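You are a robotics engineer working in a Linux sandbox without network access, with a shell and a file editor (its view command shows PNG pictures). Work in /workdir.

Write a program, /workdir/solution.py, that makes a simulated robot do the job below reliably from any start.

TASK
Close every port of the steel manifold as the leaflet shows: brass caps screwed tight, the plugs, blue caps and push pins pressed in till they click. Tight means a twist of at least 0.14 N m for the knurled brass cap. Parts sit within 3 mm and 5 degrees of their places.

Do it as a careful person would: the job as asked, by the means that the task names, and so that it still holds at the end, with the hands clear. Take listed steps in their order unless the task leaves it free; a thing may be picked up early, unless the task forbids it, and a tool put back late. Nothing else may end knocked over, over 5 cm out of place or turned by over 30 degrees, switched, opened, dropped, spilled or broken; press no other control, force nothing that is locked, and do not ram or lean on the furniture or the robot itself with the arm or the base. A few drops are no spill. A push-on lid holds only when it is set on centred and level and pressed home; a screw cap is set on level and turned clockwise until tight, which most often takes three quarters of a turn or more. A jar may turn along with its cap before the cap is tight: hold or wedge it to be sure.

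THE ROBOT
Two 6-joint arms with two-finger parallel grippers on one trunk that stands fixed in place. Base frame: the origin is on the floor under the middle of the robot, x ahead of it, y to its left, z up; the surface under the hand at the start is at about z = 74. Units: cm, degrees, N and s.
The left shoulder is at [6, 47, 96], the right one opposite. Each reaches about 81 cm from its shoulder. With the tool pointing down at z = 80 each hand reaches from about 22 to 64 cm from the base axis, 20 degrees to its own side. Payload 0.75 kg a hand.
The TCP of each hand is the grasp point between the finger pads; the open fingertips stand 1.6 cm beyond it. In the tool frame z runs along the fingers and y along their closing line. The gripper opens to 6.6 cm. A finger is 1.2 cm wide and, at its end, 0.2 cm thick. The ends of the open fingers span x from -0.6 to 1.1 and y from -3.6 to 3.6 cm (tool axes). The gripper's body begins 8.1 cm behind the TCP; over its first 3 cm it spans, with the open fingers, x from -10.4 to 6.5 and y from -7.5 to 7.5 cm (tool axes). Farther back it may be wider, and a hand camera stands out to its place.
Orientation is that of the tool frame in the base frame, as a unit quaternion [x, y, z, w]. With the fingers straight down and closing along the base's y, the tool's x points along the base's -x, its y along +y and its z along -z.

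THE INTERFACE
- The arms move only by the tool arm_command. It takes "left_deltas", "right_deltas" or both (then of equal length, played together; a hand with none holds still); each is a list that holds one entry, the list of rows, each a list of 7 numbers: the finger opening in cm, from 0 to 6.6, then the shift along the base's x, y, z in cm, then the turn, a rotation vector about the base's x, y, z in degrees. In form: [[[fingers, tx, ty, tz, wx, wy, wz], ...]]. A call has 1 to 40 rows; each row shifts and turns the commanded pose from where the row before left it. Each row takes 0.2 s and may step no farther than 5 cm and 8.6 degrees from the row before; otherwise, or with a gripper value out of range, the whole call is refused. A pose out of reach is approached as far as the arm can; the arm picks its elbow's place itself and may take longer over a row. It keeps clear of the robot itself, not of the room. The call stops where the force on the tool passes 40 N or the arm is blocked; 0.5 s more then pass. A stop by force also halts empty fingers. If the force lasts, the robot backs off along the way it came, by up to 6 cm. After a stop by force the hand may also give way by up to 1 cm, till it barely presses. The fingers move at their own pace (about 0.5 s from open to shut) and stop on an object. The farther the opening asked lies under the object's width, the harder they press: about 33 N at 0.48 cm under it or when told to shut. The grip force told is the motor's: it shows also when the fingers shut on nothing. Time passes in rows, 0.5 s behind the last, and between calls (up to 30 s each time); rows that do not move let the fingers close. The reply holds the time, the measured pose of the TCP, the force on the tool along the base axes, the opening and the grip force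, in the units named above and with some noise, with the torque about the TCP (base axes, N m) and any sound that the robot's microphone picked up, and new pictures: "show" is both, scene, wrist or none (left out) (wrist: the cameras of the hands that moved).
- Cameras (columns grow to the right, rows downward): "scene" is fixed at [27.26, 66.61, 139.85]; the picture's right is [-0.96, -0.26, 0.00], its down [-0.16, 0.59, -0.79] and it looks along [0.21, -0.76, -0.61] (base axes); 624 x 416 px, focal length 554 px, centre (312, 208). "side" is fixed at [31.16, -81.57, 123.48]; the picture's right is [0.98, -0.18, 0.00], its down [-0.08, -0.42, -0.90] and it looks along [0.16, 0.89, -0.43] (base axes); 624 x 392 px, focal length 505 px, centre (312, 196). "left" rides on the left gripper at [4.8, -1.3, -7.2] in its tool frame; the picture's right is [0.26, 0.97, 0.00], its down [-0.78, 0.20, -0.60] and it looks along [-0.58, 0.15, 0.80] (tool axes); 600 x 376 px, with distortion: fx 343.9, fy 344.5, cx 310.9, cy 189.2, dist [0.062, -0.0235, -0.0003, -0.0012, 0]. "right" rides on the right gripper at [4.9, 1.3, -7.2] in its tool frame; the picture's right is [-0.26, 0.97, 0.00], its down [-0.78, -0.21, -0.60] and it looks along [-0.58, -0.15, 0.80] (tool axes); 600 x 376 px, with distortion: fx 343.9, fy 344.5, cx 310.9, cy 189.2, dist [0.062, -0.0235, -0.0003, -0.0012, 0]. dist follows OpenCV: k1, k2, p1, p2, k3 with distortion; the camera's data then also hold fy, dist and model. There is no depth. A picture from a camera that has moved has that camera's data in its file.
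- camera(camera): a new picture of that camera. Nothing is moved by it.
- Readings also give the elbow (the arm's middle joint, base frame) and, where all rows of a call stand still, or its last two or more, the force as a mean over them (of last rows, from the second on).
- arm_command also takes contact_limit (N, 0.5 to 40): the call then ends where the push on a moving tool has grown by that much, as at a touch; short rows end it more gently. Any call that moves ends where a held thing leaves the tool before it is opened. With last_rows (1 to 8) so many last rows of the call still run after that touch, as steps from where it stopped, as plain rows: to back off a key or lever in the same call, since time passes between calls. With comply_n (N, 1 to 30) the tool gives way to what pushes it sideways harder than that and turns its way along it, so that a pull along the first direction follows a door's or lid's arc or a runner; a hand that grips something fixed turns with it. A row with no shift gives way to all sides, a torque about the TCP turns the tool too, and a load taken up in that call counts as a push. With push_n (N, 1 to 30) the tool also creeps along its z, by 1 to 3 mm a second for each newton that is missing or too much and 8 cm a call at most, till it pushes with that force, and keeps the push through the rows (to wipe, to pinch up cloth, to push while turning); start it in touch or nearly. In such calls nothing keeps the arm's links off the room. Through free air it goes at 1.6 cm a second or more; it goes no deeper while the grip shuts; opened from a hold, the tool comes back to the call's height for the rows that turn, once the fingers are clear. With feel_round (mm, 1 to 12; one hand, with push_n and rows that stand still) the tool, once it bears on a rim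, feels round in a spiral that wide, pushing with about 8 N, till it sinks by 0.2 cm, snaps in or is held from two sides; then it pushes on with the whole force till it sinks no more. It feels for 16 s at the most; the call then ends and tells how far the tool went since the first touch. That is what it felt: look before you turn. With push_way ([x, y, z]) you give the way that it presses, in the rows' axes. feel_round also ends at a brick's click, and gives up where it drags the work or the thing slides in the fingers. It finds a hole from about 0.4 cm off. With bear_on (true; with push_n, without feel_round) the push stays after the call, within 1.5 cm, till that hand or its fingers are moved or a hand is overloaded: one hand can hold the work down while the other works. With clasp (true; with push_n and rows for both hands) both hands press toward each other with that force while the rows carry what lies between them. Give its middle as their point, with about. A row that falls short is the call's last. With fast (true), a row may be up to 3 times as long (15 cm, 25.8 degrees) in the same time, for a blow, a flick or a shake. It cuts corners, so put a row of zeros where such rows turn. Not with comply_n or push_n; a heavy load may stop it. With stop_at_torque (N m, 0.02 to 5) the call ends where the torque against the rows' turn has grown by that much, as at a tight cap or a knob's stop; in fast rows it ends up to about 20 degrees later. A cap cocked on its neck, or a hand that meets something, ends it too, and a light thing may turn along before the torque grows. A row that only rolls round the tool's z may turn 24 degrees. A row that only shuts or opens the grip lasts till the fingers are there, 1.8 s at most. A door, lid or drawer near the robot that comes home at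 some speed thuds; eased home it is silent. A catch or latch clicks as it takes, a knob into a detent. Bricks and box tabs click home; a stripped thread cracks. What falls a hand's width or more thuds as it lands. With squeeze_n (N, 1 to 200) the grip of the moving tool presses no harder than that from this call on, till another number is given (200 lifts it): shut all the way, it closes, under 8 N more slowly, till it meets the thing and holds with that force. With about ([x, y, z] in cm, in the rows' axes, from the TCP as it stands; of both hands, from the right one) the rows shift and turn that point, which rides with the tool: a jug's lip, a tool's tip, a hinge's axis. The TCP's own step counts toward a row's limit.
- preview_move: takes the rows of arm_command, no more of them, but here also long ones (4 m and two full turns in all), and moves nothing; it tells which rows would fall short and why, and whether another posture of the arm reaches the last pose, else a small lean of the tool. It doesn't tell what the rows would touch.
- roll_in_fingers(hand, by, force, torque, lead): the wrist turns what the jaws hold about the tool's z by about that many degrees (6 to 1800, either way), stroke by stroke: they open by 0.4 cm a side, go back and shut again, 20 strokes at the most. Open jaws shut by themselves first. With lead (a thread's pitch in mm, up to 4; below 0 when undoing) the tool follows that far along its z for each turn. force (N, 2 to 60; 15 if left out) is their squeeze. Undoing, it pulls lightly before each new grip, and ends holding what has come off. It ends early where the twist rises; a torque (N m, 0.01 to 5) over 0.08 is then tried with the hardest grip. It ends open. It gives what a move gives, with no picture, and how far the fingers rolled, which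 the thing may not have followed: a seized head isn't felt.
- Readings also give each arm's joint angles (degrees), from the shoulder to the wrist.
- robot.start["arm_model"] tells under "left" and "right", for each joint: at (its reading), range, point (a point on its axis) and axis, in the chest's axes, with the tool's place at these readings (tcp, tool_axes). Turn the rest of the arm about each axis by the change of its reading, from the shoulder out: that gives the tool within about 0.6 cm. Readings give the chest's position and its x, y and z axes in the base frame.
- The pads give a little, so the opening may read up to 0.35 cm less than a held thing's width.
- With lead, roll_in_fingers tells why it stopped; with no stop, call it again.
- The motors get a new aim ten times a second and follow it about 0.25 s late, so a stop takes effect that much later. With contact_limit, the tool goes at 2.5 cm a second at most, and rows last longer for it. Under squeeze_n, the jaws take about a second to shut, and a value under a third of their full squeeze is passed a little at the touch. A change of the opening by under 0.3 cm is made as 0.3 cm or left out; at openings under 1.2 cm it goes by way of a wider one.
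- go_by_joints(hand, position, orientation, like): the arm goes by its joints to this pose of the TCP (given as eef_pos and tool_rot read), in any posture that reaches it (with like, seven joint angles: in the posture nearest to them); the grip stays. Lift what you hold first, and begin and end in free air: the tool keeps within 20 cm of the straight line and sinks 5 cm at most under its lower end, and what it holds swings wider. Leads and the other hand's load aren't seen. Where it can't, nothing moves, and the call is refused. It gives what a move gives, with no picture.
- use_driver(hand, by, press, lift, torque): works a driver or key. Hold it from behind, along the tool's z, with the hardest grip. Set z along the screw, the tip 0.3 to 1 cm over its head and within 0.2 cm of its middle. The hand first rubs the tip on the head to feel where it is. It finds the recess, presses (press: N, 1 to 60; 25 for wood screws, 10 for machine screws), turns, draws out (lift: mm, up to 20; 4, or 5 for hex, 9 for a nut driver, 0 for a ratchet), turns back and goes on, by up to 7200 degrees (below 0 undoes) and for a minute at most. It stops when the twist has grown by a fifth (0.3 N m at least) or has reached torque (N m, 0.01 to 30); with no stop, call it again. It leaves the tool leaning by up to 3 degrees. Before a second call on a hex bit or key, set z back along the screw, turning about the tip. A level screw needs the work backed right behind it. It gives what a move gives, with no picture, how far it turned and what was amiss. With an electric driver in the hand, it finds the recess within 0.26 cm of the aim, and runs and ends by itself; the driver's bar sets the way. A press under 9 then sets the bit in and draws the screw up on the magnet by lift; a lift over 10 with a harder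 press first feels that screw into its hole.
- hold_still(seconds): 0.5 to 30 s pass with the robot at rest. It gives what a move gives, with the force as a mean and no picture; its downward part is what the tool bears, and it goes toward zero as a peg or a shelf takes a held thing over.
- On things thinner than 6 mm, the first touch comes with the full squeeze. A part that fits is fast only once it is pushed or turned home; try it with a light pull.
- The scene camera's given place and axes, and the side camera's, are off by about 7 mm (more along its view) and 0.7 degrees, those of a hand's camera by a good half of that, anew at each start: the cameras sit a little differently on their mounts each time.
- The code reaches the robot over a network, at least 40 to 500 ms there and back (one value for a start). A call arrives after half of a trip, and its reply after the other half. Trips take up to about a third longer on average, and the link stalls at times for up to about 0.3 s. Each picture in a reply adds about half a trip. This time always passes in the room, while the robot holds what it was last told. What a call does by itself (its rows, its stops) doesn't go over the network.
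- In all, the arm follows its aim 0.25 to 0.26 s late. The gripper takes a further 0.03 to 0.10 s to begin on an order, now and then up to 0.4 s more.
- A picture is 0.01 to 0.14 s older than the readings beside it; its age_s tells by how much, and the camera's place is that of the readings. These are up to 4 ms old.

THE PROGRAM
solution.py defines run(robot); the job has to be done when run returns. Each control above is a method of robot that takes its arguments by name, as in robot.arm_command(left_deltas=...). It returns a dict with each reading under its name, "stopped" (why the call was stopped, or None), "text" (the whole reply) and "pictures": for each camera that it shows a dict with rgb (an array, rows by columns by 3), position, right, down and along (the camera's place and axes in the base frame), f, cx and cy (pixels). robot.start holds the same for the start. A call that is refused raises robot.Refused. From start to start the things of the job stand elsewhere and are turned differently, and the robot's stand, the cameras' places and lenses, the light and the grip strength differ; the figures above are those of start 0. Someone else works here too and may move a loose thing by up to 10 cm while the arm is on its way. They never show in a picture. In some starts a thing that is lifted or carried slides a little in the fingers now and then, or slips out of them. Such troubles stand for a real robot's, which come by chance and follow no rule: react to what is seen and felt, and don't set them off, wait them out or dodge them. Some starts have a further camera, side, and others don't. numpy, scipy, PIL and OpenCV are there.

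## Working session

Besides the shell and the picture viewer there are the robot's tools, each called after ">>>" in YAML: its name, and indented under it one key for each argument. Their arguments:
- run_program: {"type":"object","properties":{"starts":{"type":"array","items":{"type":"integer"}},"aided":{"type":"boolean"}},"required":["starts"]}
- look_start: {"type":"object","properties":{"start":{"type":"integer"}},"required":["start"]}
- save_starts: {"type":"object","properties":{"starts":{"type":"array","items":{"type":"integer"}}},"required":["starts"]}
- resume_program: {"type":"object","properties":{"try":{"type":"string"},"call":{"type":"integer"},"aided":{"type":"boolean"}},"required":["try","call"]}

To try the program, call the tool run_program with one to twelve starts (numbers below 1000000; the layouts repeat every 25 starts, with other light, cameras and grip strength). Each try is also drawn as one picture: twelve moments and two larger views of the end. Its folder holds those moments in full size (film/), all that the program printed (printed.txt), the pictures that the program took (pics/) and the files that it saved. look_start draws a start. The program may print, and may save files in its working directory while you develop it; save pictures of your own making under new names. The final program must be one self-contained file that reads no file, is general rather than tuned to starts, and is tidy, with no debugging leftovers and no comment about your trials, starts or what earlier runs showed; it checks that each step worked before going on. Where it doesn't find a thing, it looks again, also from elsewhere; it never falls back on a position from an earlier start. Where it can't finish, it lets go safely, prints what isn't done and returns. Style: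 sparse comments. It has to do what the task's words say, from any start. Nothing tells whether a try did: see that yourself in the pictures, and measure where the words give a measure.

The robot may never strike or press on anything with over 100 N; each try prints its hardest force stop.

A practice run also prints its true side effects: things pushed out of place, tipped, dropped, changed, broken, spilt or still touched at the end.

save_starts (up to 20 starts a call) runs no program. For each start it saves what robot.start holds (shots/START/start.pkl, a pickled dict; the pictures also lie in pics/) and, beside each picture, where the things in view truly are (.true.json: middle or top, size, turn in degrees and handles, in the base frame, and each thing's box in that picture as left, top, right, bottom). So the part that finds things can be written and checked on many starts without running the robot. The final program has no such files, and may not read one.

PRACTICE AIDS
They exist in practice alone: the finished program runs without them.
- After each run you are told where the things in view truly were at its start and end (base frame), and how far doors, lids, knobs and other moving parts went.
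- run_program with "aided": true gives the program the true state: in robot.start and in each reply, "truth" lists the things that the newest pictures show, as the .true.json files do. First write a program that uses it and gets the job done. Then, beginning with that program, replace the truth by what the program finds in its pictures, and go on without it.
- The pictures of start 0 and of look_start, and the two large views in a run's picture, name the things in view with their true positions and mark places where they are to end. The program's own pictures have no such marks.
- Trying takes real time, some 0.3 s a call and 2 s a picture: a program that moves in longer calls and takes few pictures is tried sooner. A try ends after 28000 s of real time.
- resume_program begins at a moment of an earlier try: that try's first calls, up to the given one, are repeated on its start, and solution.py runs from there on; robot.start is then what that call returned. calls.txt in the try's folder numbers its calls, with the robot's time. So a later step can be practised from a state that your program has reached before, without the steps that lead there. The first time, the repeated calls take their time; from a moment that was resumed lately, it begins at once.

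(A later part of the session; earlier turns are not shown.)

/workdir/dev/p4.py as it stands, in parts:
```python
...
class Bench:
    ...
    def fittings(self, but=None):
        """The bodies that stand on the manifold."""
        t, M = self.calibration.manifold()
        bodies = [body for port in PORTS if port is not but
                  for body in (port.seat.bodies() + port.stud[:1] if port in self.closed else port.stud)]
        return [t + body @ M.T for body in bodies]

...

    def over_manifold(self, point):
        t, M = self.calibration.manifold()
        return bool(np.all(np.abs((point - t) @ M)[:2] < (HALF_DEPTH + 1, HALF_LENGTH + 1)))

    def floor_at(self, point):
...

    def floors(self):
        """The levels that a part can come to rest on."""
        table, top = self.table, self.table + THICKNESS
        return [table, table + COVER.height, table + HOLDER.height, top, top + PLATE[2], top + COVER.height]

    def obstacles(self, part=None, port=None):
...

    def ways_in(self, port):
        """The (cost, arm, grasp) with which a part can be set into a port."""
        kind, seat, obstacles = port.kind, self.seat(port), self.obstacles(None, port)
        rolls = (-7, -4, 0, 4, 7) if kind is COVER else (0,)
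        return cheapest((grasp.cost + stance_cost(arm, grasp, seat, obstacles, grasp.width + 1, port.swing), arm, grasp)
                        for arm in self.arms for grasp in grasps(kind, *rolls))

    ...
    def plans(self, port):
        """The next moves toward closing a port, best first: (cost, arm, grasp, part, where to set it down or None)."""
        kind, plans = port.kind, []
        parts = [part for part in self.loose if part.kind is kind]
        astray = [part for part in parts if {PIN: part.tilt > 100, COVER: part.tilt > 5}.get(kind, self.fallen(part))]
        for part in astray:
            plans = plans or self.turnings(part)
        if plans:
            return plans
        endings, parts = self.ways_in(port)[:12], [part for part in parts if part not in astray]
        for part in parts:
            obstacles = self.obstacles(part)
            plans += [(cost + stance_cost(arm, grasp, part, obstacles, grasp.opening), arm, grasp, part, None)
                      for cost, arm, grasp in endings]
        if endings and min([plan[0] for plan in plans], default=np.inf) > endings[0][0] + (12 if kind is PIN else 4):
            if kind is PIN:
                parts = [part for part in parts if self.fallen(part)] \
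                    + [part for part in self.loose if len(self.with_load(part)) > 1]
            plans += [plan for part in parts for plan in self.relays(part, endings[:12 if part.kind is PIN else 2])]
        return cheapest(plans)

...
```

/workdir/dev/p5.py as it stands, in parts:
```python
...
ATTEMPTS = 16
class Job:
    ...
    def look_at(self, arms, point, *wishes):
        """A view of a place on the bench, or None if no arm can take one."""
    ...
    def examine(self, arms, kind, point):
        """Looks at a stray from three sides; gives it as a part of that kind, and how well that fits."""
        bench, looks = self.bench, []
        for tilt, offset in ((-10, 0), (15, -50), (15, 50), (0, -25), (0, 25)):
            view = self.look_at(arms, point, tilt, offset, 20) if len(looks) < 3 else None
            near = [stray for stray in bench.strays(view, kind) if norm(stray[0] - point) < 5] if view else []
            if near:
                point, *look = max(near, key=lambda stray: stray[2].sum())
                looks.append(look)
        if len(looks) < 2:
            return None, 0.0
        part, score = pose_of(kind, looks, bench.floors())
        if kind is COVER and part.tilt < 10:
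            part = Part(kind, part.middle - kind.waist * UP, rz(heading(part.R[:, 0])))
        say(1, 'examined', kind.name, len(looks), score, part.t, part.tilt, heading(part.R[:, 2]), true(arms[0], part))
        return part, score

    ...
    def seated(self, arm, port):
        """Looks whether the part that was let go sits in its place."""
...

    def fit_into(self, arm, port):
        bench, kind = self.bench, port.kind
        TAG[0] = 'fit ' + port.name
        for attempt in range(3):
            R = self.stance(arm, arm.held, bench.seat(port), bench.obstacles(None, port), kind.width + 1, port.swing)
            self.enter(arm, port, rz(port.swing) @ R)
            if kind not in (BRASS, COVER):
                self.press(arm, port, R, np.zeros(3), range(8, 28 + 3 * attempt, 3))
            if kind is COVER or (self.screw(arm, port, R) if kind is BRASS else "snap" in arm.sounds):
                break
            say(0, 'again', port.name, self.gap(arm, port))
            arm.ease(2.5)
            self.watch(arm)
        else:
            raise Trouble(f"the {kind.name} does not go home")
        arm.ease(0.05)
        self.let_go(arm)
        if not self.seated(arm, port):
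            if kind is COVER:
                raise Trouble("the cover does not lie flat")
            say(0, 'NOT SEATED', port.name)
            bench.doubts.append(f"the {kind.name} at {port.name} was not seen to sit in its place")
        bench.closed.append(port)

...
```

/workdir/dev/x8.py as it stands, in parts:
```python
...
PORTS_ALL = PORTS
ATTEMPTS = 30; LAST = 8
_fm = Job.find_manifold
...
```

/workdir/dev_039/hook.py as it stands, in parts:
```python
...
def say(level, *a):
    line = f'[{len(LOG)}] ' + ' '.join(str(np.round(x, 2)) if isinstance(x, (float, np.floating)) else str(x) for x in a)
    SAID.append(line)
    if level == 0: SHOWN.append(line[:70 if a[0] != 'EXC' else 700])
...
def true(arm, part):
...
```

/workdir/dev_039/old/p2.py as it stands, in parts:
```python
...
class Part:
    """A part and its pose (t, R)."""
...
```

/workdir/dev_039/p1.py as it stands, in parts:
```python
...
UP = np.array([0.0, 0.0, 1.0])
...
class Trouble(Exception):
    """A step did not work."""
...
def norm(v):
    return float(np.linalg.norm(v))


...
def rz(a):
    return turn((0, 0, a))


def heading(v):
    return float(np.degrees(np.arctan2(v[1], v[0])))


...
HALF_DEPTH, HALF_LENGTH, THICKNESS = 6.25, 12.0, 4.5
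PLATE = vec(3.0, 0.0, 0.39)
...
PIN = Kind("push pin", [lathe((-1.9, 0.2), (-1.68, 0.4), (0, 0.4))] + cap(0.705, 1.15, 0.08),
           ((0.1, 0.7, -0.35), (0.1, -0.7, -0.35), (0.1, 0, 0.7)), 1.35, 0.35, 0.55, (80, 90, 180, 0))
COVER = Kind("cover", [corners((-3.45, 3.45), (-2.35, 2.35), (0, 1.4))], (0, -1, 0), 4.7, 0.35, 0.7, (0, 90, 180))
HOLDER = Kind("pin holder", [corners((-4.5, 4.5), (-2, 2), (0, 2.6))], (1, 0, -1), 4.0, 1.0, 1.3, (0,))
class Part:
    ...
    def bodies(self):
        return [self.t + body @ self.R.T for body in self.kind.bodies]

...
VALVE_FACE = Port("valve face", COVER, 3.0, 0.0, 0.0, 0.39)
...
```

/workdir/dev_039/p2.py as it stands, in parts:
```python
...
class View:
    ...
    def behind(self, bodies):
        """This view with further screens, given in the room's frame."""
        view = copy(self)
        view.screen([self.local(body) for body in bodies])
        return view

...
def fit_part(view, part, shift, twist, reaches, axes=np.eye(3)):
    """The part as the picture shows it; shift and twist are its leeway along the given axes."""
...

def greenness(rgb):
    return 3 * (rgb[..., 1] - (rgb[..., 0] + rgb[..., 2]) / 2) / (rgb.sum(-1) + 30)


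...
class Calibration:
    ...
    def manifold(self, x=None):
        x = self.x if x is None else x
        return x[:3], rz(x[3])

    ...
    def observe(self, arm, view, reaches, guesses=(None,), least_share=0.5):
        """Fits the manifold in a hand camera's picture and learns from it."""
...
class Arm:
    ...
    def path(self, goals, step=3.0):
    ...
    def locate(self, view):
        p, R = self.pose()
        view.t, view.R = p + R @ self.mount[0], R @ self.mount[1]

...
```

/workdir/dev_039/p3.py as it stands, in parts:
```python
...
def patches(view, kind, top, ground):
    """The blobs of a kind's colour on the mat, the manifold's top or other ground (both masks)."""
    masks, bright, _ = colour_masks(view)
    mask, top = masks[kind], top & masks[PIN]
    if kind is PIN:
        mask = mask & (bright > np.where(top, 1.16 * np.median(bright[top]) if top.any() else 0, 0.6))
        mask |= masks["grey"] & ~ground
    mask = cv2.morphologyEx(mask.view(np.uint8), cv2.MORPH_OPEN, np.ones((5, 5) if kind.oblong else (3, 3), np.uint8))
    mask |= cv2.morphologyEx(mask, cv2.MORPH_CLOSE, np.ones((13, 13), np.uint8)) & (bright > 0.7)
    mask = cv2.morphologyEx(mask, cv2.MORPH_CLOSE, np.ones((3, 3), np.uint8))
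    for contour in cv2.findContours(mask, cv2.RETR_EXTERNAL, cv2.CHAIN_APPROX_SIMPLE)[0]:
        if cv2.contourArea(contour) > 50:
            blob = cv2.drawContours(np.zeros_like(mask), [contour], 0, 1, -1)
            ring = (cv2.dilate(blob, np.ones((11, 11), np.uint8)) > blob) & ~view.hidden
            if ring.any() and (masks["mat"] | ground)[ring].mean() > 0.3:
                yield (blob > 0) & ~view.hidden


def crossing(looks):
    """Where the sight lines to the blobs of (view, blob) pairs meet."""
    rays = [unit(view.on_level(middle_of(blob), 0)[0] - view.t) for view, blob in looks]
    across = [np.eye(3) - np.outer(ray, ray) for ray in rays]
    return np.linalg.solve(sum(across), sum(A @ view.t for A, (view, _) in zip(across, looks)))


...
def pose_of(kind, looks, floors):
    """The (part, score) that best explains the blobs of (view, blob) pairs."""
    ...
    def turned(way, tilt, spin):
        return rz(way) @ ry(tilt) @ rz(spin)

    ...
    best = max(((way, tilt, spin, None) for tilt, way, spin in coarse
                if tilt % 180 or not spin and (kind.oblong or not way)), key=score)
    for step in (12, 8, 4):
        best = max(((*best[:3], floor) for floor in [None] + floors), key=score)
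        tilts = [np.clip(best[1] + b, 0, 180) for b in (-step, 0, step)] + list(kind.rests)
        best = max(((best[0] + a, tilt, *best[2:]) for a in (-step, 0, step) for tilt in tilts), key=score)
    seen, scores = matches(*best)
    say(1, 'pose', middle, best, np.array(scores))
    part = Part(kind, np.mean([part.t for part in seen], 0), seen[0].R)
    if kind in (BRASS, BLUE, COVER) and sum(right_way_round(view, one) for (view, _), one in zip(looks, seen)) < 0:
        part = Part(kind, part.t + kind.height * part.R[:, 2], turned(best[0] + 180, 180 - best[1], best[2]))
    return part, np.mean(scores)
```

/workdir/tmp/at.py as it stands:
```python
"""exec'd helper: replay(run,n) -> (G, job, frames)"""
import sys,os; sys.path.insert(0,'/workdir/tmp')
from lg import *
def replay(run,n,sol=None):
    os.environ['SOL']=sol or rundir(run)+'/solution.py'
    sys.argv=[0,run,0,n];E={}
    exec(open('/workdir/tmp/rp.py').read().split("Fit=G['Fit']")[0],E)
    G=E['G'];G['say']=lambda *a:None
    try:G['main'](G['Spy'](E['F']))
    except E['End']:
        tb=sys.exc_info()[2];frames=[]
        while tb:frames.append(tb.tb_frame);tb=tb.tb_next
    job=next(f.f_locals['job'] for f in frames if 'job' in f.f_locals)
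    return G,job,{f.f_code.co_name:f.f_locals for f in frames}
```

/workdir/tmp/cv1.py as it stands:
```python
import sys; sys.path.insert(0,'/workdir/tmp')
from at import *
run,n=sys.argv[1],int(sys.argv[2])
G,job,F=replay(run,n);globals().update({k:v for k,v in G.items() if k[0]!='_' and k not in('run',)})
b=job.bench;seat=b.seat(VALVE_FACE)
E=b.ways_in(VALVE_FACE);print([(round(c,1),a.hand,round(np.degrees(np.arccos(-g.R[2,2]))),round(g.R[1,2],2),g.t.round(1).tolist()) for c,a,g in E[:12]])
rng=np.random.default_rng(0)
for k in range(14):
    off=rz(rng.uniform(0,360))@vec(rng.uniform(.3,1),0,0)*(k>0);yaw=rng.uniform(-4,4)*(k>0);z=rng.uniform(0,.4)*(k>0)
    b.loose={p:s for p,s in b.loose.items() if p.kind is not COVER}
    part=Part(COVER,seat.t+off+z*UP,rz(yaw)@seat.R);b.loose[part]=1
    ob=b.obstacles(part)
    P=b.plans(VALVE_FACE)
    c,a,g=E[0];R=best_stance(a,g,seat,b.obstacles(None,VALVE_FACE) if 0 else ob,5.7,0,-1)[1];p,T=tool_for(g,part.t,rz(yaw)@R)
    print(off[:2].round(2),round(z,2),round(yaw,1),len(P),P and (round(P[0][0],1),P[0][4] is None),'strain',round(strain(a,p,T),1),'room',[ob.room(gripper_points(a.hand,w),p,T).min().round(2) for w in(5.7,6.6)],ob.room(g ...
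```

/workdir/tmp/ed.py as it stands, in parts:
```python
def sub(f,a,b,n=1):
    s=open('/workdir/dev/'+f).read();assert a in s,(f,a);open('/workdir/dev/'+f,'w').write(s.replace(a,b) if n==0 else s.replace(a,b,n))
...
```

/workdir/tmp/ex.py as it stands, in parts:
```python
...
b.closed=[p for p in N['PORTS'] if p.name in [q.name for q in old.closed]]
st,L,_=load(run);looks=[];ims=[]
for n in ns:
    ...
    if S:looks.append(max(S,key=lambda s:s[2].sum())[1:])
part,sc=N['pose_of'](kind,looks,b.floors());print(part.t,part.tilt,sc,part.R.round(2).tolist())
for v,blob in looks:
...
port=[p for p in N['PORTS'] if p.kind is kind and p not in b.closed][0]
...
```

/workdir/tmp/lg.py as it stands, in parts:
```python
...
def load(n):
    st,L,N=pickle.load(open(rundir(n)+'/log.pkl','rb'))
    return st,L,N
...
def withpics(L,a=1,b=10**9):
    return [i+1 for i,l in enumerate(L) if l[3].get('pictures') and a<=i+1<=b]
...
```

View /workdir/tmp/a.png

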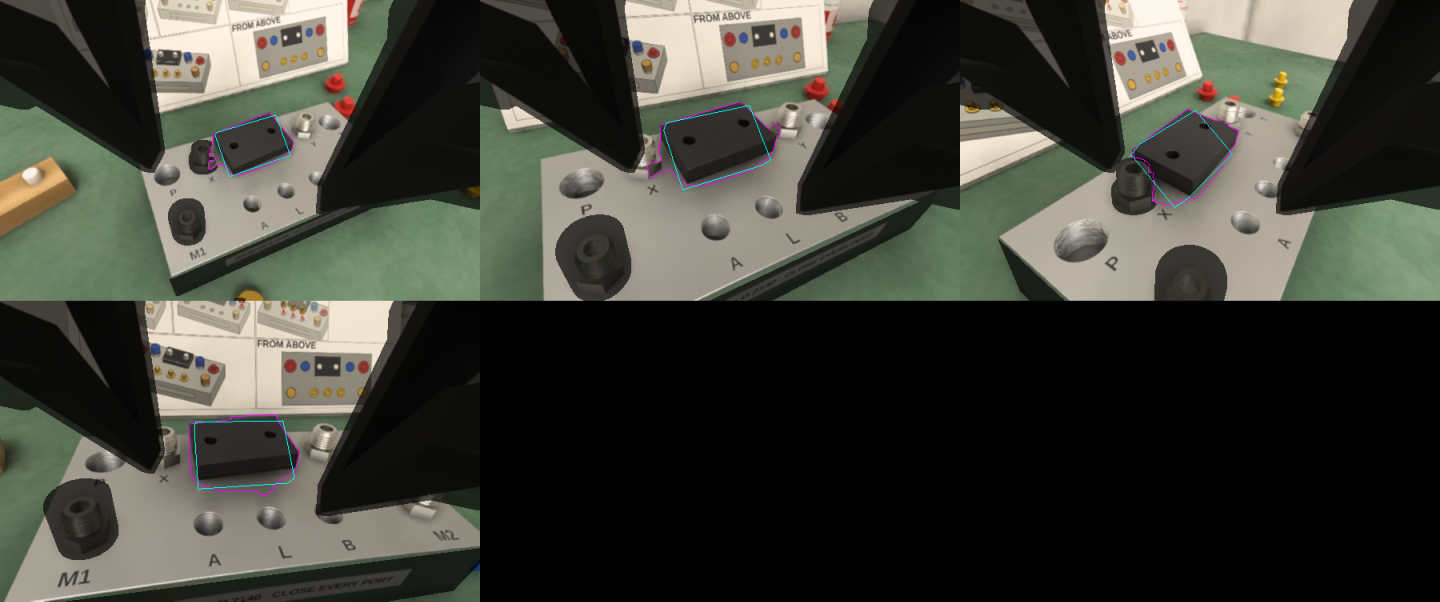

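```bash
cd /workdir/tmp; python3 - <<'E'
from ed import *
sub('p3.py','''    mask, top = masks[kind], top & masks[PIN]
    if kind is PIN:
        mask = mask & (bright > np.where(top, 1.16 * np.median(bright[top]) if top.any() else 0, 0.6))
        mask |= masks["grey"] & ~ground
''','''    mask, top = masks[kind], top & masks[kind]
    if kind is PIN:
        mask = mask & (bright > np.where(top, 1.16 * np.median(bright[top]) if top.any() else 0, 0.6))
        mask |= masks["grey"] & ~ground
    if kind is COVER and top.any():
        shadow = top & (bright > np.percentile(bright[top], 70) + 0.06)
        mask = mask & ~shadow
''')
sub('p4.py','''    def floors(self):
        """The levels that a part can come to rest on."""
        table, top = self.table, self.table + THICKNESS
        return [table, table + COVER.height, table + HOLDER.height, top, top + PLATE[2], top + COVER.height]
''','''    def floors(self, point):
        """The levels that a part near a point can come to rest on, the lowest first."""
        table, top = self.table, self.table + THICKNESS
        low = [] if self.over_manifold(point, -1.5) else [table, table + COVER.height, table + HOLDER.height]
        return low + [top, top + PLATE[2], top + COVER.height]
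''')
sub('p4.py','''    def over_manifold(self, point):
        t, M = self.calibration.manifold()
        return bool(np.all(np.abs((point - t) @ M)[:2] < (HALF_DEPTH + 1, HALF_LENGTH + 1)))
''','''    def over_manifold(self, point, margin=1.0):
        t, M = self.calibration.manifold()
        return bool(np.all(np.abs((point - t) @ M)[:2] < (HALF_DEPTH + margin, HALF_LENGTH + margin)))
''')
sub('p5.py','pose_of(kind, looks, bench.floors())','pose_of(kind, looks, bench.floors(crossing(looks)))')
sub('p4.py','''    def ways_in(self, port):
        """The (cost, arm, grasp) with which a part can be set into a port."""
        kind, seat, obstacles = port.kind, self.seat(port), self.obstacles(None, port)
''','''    def ways_in(self, port, gone):
        """The (cost, arm, grasp) with which a part can be set into a port, once the part gone is out of the way."""
        kind, seat, obstacles = port.kind, self.seat(port), self.obstacles(gone, port)
''')
sub('p4.py','''        endings, parts = self.ways_in(port)[:12], [part for part in parts if part not in astray]
''','''        parts = [part for part in parts if part not in astray]
        endings = self.ways_in(port, parts[0] if len(parts) == 1 else None)[:12]
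''')
sub('p5.py','''    def fit_into(self, arm, port):
''','''    def lies_flat(self, arm):
        """Looks from the front whether the cover lies squarely on the valve face."""
        bench = self.bench
        for offset in (0, 30):
            seat = bench.seat(VALVE_FACE)
            view = self.look_at([arm], seat.middle, 0, offset, 20)
            if view:
                self.calibration.observe(arm, view.behind(bench.fittings() + seat.bodies()), (6, 4, 3, 2))
                arm.locate(view)
                seat = bench.seat(VALVE_FACE)
                seen, fit = fit_part(view.behind(bench.fittings()), seat, (0.5, 0.5, 0.1), (3, 3, 3), (12, 6, 3, 2))
                say(0, 'FLAT', fit.hits, fit.share, fit.x, true(arm, seen))
                if fit.share > 0.7 and norm(seen.t - seat.t) < 0.2:
                    return True
        return False

    def fit_into(self, arm, port):
''')
sub('p5.py','''        if not self.seated(arm, port):
            if kind is COVER:
                raise Trouble("the cover does not lie flat")
            say(0''','''        if kind is COVER and not self.lies_flat(arm):
            raise Trouble("the cover does not lie flat")
        if kind is not COVER and not self.seated(arm, port):
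            say(0''')
E
cd ..; sed -i "s/b.floors())/b.floors(N['crossing'](looks)))/" tmp/ex.py; sed -i 's/b.ways_in(VALVE_FACE)/b.ways_in(VALVE_FACE,None)/' tmp/cv1.py
tmp/sd 45_1016 98 113 'pose' ; python3 - <<'E'
import sys; sys.path.insert(0,'/workdir/tmp')
from lg import *
for r,a,b in(('45_1016',99,112),('45_1010',132,143),('45_1002',98,109),('45_1021',99,112),('45_1013',99,113)):
    print(r,withpics(load(r)[1],a,b))
E
```

```text
[112] pose 78.61 (168, np.int64(90), 90, np.float64(76.62446711376876)) [0.77 0.78 0.82]
45_1016 [99, 104, 106, 108, 112]
45_1010 [132, 137, 139, 141, 143]
45_1002 [98, 103, 105, 107, 109]
45_1021 [102, 104, 108, 112]
45_1013 [102, 105, 109, 113]
```

```bash
cd /workdir; for a in "45_1010 COVER 139 141 143" "45_1002 COVER 105 107 109" "45_1021 COVER 104 108 112" "45_1013 COVER 105 109 113" "45_1016 COVER 106 108 112"; do echo $a; python3 tmp/ex.py $a 2>&1 | grep -v '^1[0-9][0-9] ' | cut -c1-170; cp tmp/a.png tmp/e_${a%% *}.png; done; python3 - <<'E'
import cv2,numpy as np,glob
cv2.imwrite('/workdir/tmp/a.png',np.vstack([cv2.imread(f)[20:230] for f in sorted(glob.glob('/workdir/tmp/e_45_*.png'))]))
E
```

```text
45_1010 COVER 139 141 143
Trying again, as the cover does not lie flat.
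pose 78.75402235585703 (88, np.int64(0), 0, np.float64(78.44100590894102)) [0.97 0.94 0.91]
bore 0.745151753265143 0.05310958575615177
bore 0.6230651668367091 0.05672226579859373
bore 0.6165537573840865 0.03740735910240146
[58.1  -9.33 78.44] 0.0 0.9377638073110642 [[0.03, -1.0, 0.0], [1.0, 0.03, 0.0], [0.0, 0.0, 1.0]]
plan 7.03 right Grasp 4.7 [[-0.81, 0.0, -0.59], [0.0, 1.0, 0.0], [0.59, 0.0, -0.81]] None
plan 7.12 right Grasp 4.7 [[-0.77, 0.0, -0.64], [0.0, 1.0, 0.0], [0.64, 0.0, -0.77]] None
0.4875190258026123
45_1002 COVER 105 107 109
Trying again, as the cover does not lie flat.
pose 78.3805394876973 (92, np.int64(0), 0, np.float64(78.40643382139815)) [0.92 0.91 0.89]
bore 0.6184296727379349 0.23784317900833513
bore 0.6128854102635485 0.05036030363300721
bore 0.605055478694551 0.27882974690833884
[59.13  1.34 78.41] 0.0 0.907775199527615 [[-0.03, -1.0, 0.0], [1.0, -0.03, 0.0], [0.0, 0.0, 1.0]]
plan 13.15 left Grasp 4.7 [[-0.77, 0.08, -0.64], [0.0, 0.99, 0.12], [0.64, 0.09, -0.76]] None
plan 13.59 left Grasp 4.7 [[-0.72, 0.08, -0.69], [0.0, 0.99, 0.12], [0.69, 0.09, -0.71]] None
2.9264159202575684
45_1021 COVER 104 108 112
Trying again, as the cover does not lie flat.
pose 78.65911984686672 (88, np.int64(0), 0, np.float64(78.44278853315284)) [0.95 0.92 0.78]
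bore 0.6170471313078777 0.22981374848007463
bore 0.5454068259116224 0.15611785256709884
bore 0.5404716377474922 0.3046795083786463
[59.93  0.66 78.44] 0.0 0.8820561874642378 [[0.03, -1.0, 0.0], [1.0, 0.03, 0.0], [0.0, 0.0, 1.0]]
0.5033996105194092
45_1013 COVER 105 109 113
Trying again, as the cover does not lie flat.
pose 78.5517087735584 (92, np.int64(0), 0, np.float64(78.50222605395766)) [0.86 0.88 0.89]
bore 0.5389149573663413 0.20680322758069217
bore 0.5445928376480734 0.12441011043165501
bore 0.5408027860903262 0.2973215240289314
[59.28  0.6  78.5 ] 0.0 0.8751928143476748 [[-0.03, -1.0, 0.0], [1.0, -0.03, 0.0], [0.0, 0.0, 1.0]]
plan 14.61 left Grasp 4.7 [[-0.77, 0.08, -0.64], [0.0, 0.99, 0.12], [0.64, 0.09, -0.76]] None
plan 14.63 left Grasp 4.7 [[-0.72, 0.08, -0.69], [0.0, 0.99, 0.12], [0.69, 0.09, -0.71]] None
2.744206666946411
45_1016 COVER 106 108 112
Trying again, as the cover does not lie flat.
pose 78.78998713096551 (96, np.int64(0), 0, np.float64(78.91446711376877)) [0.89 0.9  0.81]
bore 0.6065987556054179 0.06587460064344082
bore 0.5463122079470981 0.04663373106931974
bore 0.5527209399951059 0.23225208997345642
[58.4   1.57 78.91] 0.0 0.8681768148518856 [[-0.1, -0.99, 0.0], [0.99, -0.1, 0.0], [0.0, 0.0, 1.0]]
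plan 11.8 left Grasp 4.7 [[-0.77, 0.08, -0.64], [0.0, 0.99, 0.12], [0.64, 0.09, -0.76]] None
plan 12.33 left Grasp 4.7 [[-0.67, 0.09, -0.74], [0.0, 0.99, 0.12], [0.74, 0.08, -0.66]] None
0.27102017402648926
```

View /workdir/tmp/a.png

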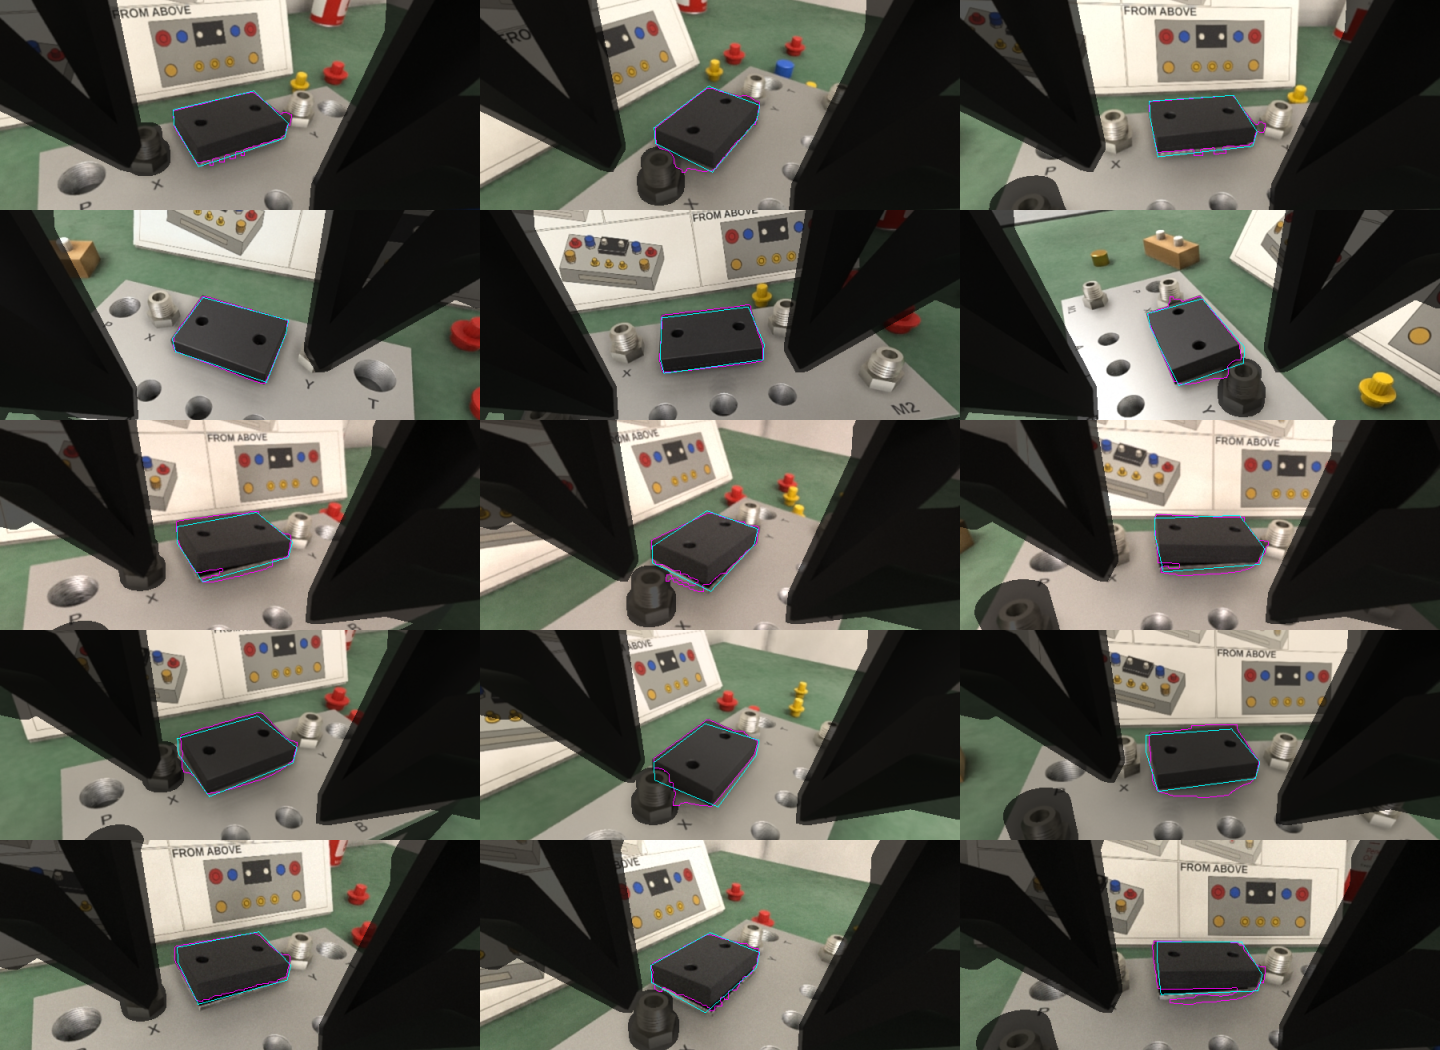

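```bash
cd /workdir/tmp; python3 - <<'E'
from ed import *
sub('p5.py','''        if kind is COVER and part.tilt < 10:
            part = Part(kind, part.middle - kind.waist * UP, rz(heading(part.R[:, 0])))
''','')
sub('p3.py','''    part = Part(kind, np.mean([part.t for part in seen], 0), seen[0].R)
''','''    part = Part(kind, np.mean([part.t for part in seen], 0), seen[0].R)
    if kind is COVER and best[1] < 10:
        seen = [fit_cover(view, part)[0] for view, _ in looks]
        say(1, 'refined', [(one.middle, round(one.tilt), round(heading(one.R[:, 0]))) for one in seen])
        best = np.median([heading(one.R[:, 0]) for one in seen]), 0, 0
        part = Part(kind, np.median([one.middle for one in seen], 0) - kind.waist * UP, turned(*best))
''')
sub('p2.py','''def greenness(rgb):
''','''def fit_cover(view, cover):
    """The cover as the picture shows it, where it may lie a little crooked."""
    return fit_part(view, cover, (0.5, 0.5, 0.1), (3, 3, 3), (12, 6, 3, 2))


def greenness(rgb):
''')
sub('p5.py','''fit_part(view.behind(bench.fittings()), seat, (0.5, 0.5, 0.1), (3, 3, 3), (12, 6, 3, 2))''','''fit_cover(view.behind(bench.fittings()), seat)''')
E
cd ..; sed -i "s/^st,L,_=load(run);looks/print('true-frame offset',np.array([55.7,1 if job.calibration.x[1]>-4 else -9,78.5])-job.calibration.x[:3],job.calibration.x[3]);st,L,_=load(run);looks/" tmp/ex.py
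for a in "45_1010 COVER 139 141 143" "45_1002 COVER 105 107 109" "45_1021 COVER 104 108 112" "45_1013 COVER 105 109 113" "45_1016 COVER 106 108 112"; do echo $a; python3 tmp/ex.py $a 2>&1 | grep -E '^(true|refined|bore|\[|plan)' | sed 's/array//g; s/ Grasp.*\]\]//' | cut -c1-130; cp tmp/a.png tmp/e_${a%% *}.png; done; grep -h -B3 'examined cover' runs/0[23]*/said.txt | grep -E 'bore|examined' | sed -E 's/ +/ /g; s/TRUE-me.*z\[/z[/' | cut -c1-110 | awk '/bore/{b=b" "$4;next}{print b" |"$0;b=""}' | tail -32
```

```text
45_1010 COVER 139 141 143
true-frame offset [0.06 0.26 0.06] -0.11575914018777396
refined [(([57.95, -9.32, 79.31]), 4, 87), (([57.96, -9.3 , 79.34]), 4, 86), (([57.96, -9.21, 79.31]), 5, 86)]
bore 0.7877845307973502 0.05492502187850551
bore 0.6763651748919665 0.057705312125305455
bore 0.631829706563763 0.03346205279968364
[57.96 -9.3  78.61] 0.0 0.9377638073110642 [[0.06, -1.0, 0.0], [1.0, 0.06, 0.0], [0.0, 0.0, 1.0]]
plan 5.95 right None
plan 6.09 right None
45_1002 COVER 105 107 109
true-frame offset [ 0.16 -0.42  0.09] 0.33245489340048245
refined [(([59.13,  1.39, 79.22]), 5, 92), (([59.14,  1.3 , 79.19]), 5, 92), (([59.12,  1.39, 79.26]), 5, 92)]
bore 0.5523956525402127 0.05580048152366096
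bore 0.5729544604584204 0.041248618889027276
bore 0.5321292248497379 0.05727827353788021
[59.13  1.39 78.52] 0.0 0.907775199527615 [[-0.04, -1.0, 0.0], [1.0, -0.04, 0.0], [0.0, 0.0, 1.0]]
plan 12.19 left None
plan 12.55 left None
45_1021 COVER 104 108 112
true-frame offset [-0.41 -0.3   0.06] 0.5416970095307553
refined [(([59.81,  0.82, 79.27]), 2, 91), (([59.68,  0.89, 79.43]), 3, 92), (([59.84,  0.89, 79.28]), 1, 91)]
bore 0.6103663199918272 0.22553035719626033
bore 0.5102486535568422 0.13221839594569584
bore 0.527081647770286 0.2882273664541053
[59.81  0.89 78.58] 0.0 0.8820561874642378 [[-0.03, -1.0, 0.0], [1.0, -0.03, 0.0], [0.0, 0.0, 1.0]]
plan 14.97 left None
plan 16.53 left None
45_1013 COVER 105 109 113
true-frame offset [-0.03 -0.18 -0.  ] 0.10060010026458892
refined [(([59.44,  0.69, 79.45]), 3, 90), (([59.27,  0.67, 79.41]), 3, 88), (([59.34,  0.72, 79.37]), 3, 89)]
bore 0.5616561749611462 0.25551429856322555
bore 0.4999498618054074 0.06561849588095726
bore 0.48265304056084013 0.11762756100246455
[59.34  0.69 78.71] 0.0 0.8751928143476748 [[0.01, -1.0, 0.0], [1.0, 0.01, 0.0], [0.0, 0.0, 1.0]]
plan 16.02 left None
plan 26.75 left)
45_1016 COVER 106 108 112
true-frame offset [-0.14  0.18 -0.02] -0.19801217707378752
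refined [(([58.76,  1.35, 79.54]), 5, 92), (([58.71,  1.32, 79.55]), 5, 92), (([58.73,  1.42, 79.7 ]), 9, 94)]
bore 0.6707164541410506 0.07308649358002317
bore 0.6091556993998789 0.047286442726754335
bore 0.6575482065811682 0.31604911233438027
[58.73  1.35 78.85] 1.2074182697257333e-06 0.8681768148518856 [[-0.04, -1.0, 0.0], [1.0, -0.04, 0.0], [0.0, 0.0, 1.0]]
plan 12.82 left None
plan 13.25 left None
 0.58 0.84 0.53 |[793] examined cover 3 0.96 [33.13 3.88 75.34] 180.0 -60.0 z[74.0, 75.4] yaw 120.0 tilt 180
 0.56 0.83 0.54 |[828] examined cover 3 0.96 [33.06 3.75 75.34] 180.0 -60.0 
 0.6 0.82 0.53 |[863] examined cover 3 0.96 [33.03 3.79 75.34] 180.0 -60.0 
 0.58 0.86 0.52 |[898] examined cover 3 0.97 [33.06 3.82 75.34] 180.0 -60.0 z[74.0, 75.4] yaw 120.0 tilt 180
 0.58 0.85 0.55 |[933] examined cover 3 0.96 [32.98 3.84 75.34] 180.0 -60.0 z[74.0, 75.4] yaw 120.0 tilt 180
 0.14 |[406] examined cover 3 0.95 [38.47 15.67 77.47] 90.0 40.0 z[74.0, 80.9] yaw -141.0 tilt 90
 0.41 0.8 0.64 |[446] examined cover 3 0.96 [36.61 20.12 75.42] 180.0 -120.0 z[74.0, 75.4] yaw 60.0 tilt 180
 0.78 0.89 |[482] examined cover 3 0.86 [32.51 8.57 77.47] 90.0 -140.0 z[74.0, 75.4] yaw 41.0 tilt 180
 0.46 0.71 0.61 |[500] examined cover 3 0.95 [31.1 6.92 75.42] 180.0 -140.0 z[74.0, 75.4] yaw 41.0 tilt 180
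 0.81 0.92 |[537] examined cover 3 0.88 [32.65 8.81 77.47] 90.0 -140.0 z[74.0, 75.4] yaw -141.0 tilt 180
 0.47 0.71 0.63 |[555] examined cover 3 0.95 [31.2 7.25 75.42] 180.0 -140.0 z[74.0, 75.4] yaw -141.0 tilt 180
 0.47 0.68 0.62 |[573] examined cover 3 0.95 [31.2 7.22 75.42] 180.0 -140.0 z[74.0, 75.4] yaw -141.0 tilt 180
 0.63 1.21 |[610] examined cover 3 0.8 [35.86 7.18 77.47] 90.0 -120.0 z[74.0, 75.4] yaw 61.0 tilt 180
 0.43 0.82 0.6 |[628] examined cover 3 0.95 [35.44 4.9 75.42] 180.0 -120.0 z[74.0, 75.4] yaw 61.0 tilt 180
 0.76 |[663] examined cover 3 0.92 [33.89 10.17 77.47] 90.0 -140.0 z[74.0, 80.9] yaw -139.0 tilt 90
 0.08 0.04 0.05 |[699] examined cover 3 0.96 [37.15 8.09 74.02] 0.0 0.0 z[74.0, 75.4] yaw 59.0 tilt 0
 0.06 0.04 0.06 |[731] examined cover 3 0.96 [36.92 12.47 74.02] 0.0 0.0 z[74.0, 75.4] yaw 137.0 tilt 0
 0.06 0.04 0.08 |[794] examined cover 3 0.96 [41.26 11.45 74.02] 0.0 0.0 z[74.0, 75.4] yaw -33.0 tilt 0
 0.89 |[405] examined cover 3 0.88 [30.48 12.93 77.43] 90.0 20.0 z[74.0, 75.4] yaw -159.0 tilt 0
 0.12 0.03 0.04 |[422] examined cover 3 0.96 [29.68 12.53 73.98] 0.0 0.0 z[74.0, 75.4] yaw -159.0 tilt 0
 0.04 0.04 0.04 |[485] examined cover 3 0.95 [43.03 4.43 73.98] 0.0 0.0 z[74.0, 75.4] yaw -118.0 tilt 0
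 0.16 |[406] examined cover 3 0.95 [38.79 5.23 77.46] 90.0 60.0 z[74.0, 80.9] yaw -120.0 tilt 90
 0.06 0.06 0.04 |[443] examined cover 3 0.95 [34.92 -8.1 74.01] 0.0 0.0 z[74.0, 75.4] yaw -81.0 tilt 0
 0.05 0.06 0.04 |[474] examined cover 3 0.93 [ 34.87 -10.22 74.01] 0.0 0.0 z[74.0, 75.4] yaw -158.0 tilt 0
 0.06 0.06 0.04 |[506] examined cover 3 0.95 [44.91 -9.53 74.01] 0.0 0.0 z[74.0, 75.4] yaw 139.0 tilt 0
 0.47 0.97 |[392] examined cover 3 0.91 [30.4 14.63 77.43] 90.0 20.0 z[74.0, 75.4] yaw 24.0 tilt 0
 0.28 0.06 0.08 |[409] examined cover 3 0.95 [29.16 13.85 73.98] 0.0 0.0 z[74.0, 75.4] yaw 24.0 tilt 0
 0.45 0.79 0.47 |[441] examined cover 3 0.95 [34.92 6.59 75.38] 180.0 -12.0 z[74.0, 75.4] yaw 167.0 tilt 180
 0.21 |[480] examined cover 3 0.94 [34.81 6.99 77.43] 90.0 -120.0 z[74.0, 80.9] yaw -119.0 tilt 90
 0.12 0.06 0.12 |[517] examined cover 3 0.96 [32.99 3.75 73.98] 0.0 0.0 z[74.0, 75.4] yaw 40.0 tilt 0
 0.11 0.06 0.09 |[548] examined cover 3 0.94 [32.8 3.68 73.98] 0.0 0.0 z[74.0, 75.4] yaw 156.0 tilt 0
 0.04 0.05 0.02 |[390] examined cover 3 0.96 [55.11 27.57 73.95] 0.0 0.0 z[74.0, 75.4] yaw -117.0 tilt 0
```

```bash
cd /workdir; sed -i 's/^ATTEMPTS = 30; LAST = 8/ATTEMPTS = 14; LAST = 16/' dev/x8.py; cat >> dev/x8.py <<'E'
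_close = Job.close
def close(self, port):
    global ATTEMPTS
    if port.kind is PIN: ATTEMPTS = 3
    _close(self, port)
Job.close = close
E
dev/mk p1.py p2.py p3.py p4.py p5.py x8.py; python3 -m py_compile solution.py
```

```text
(no output)
```

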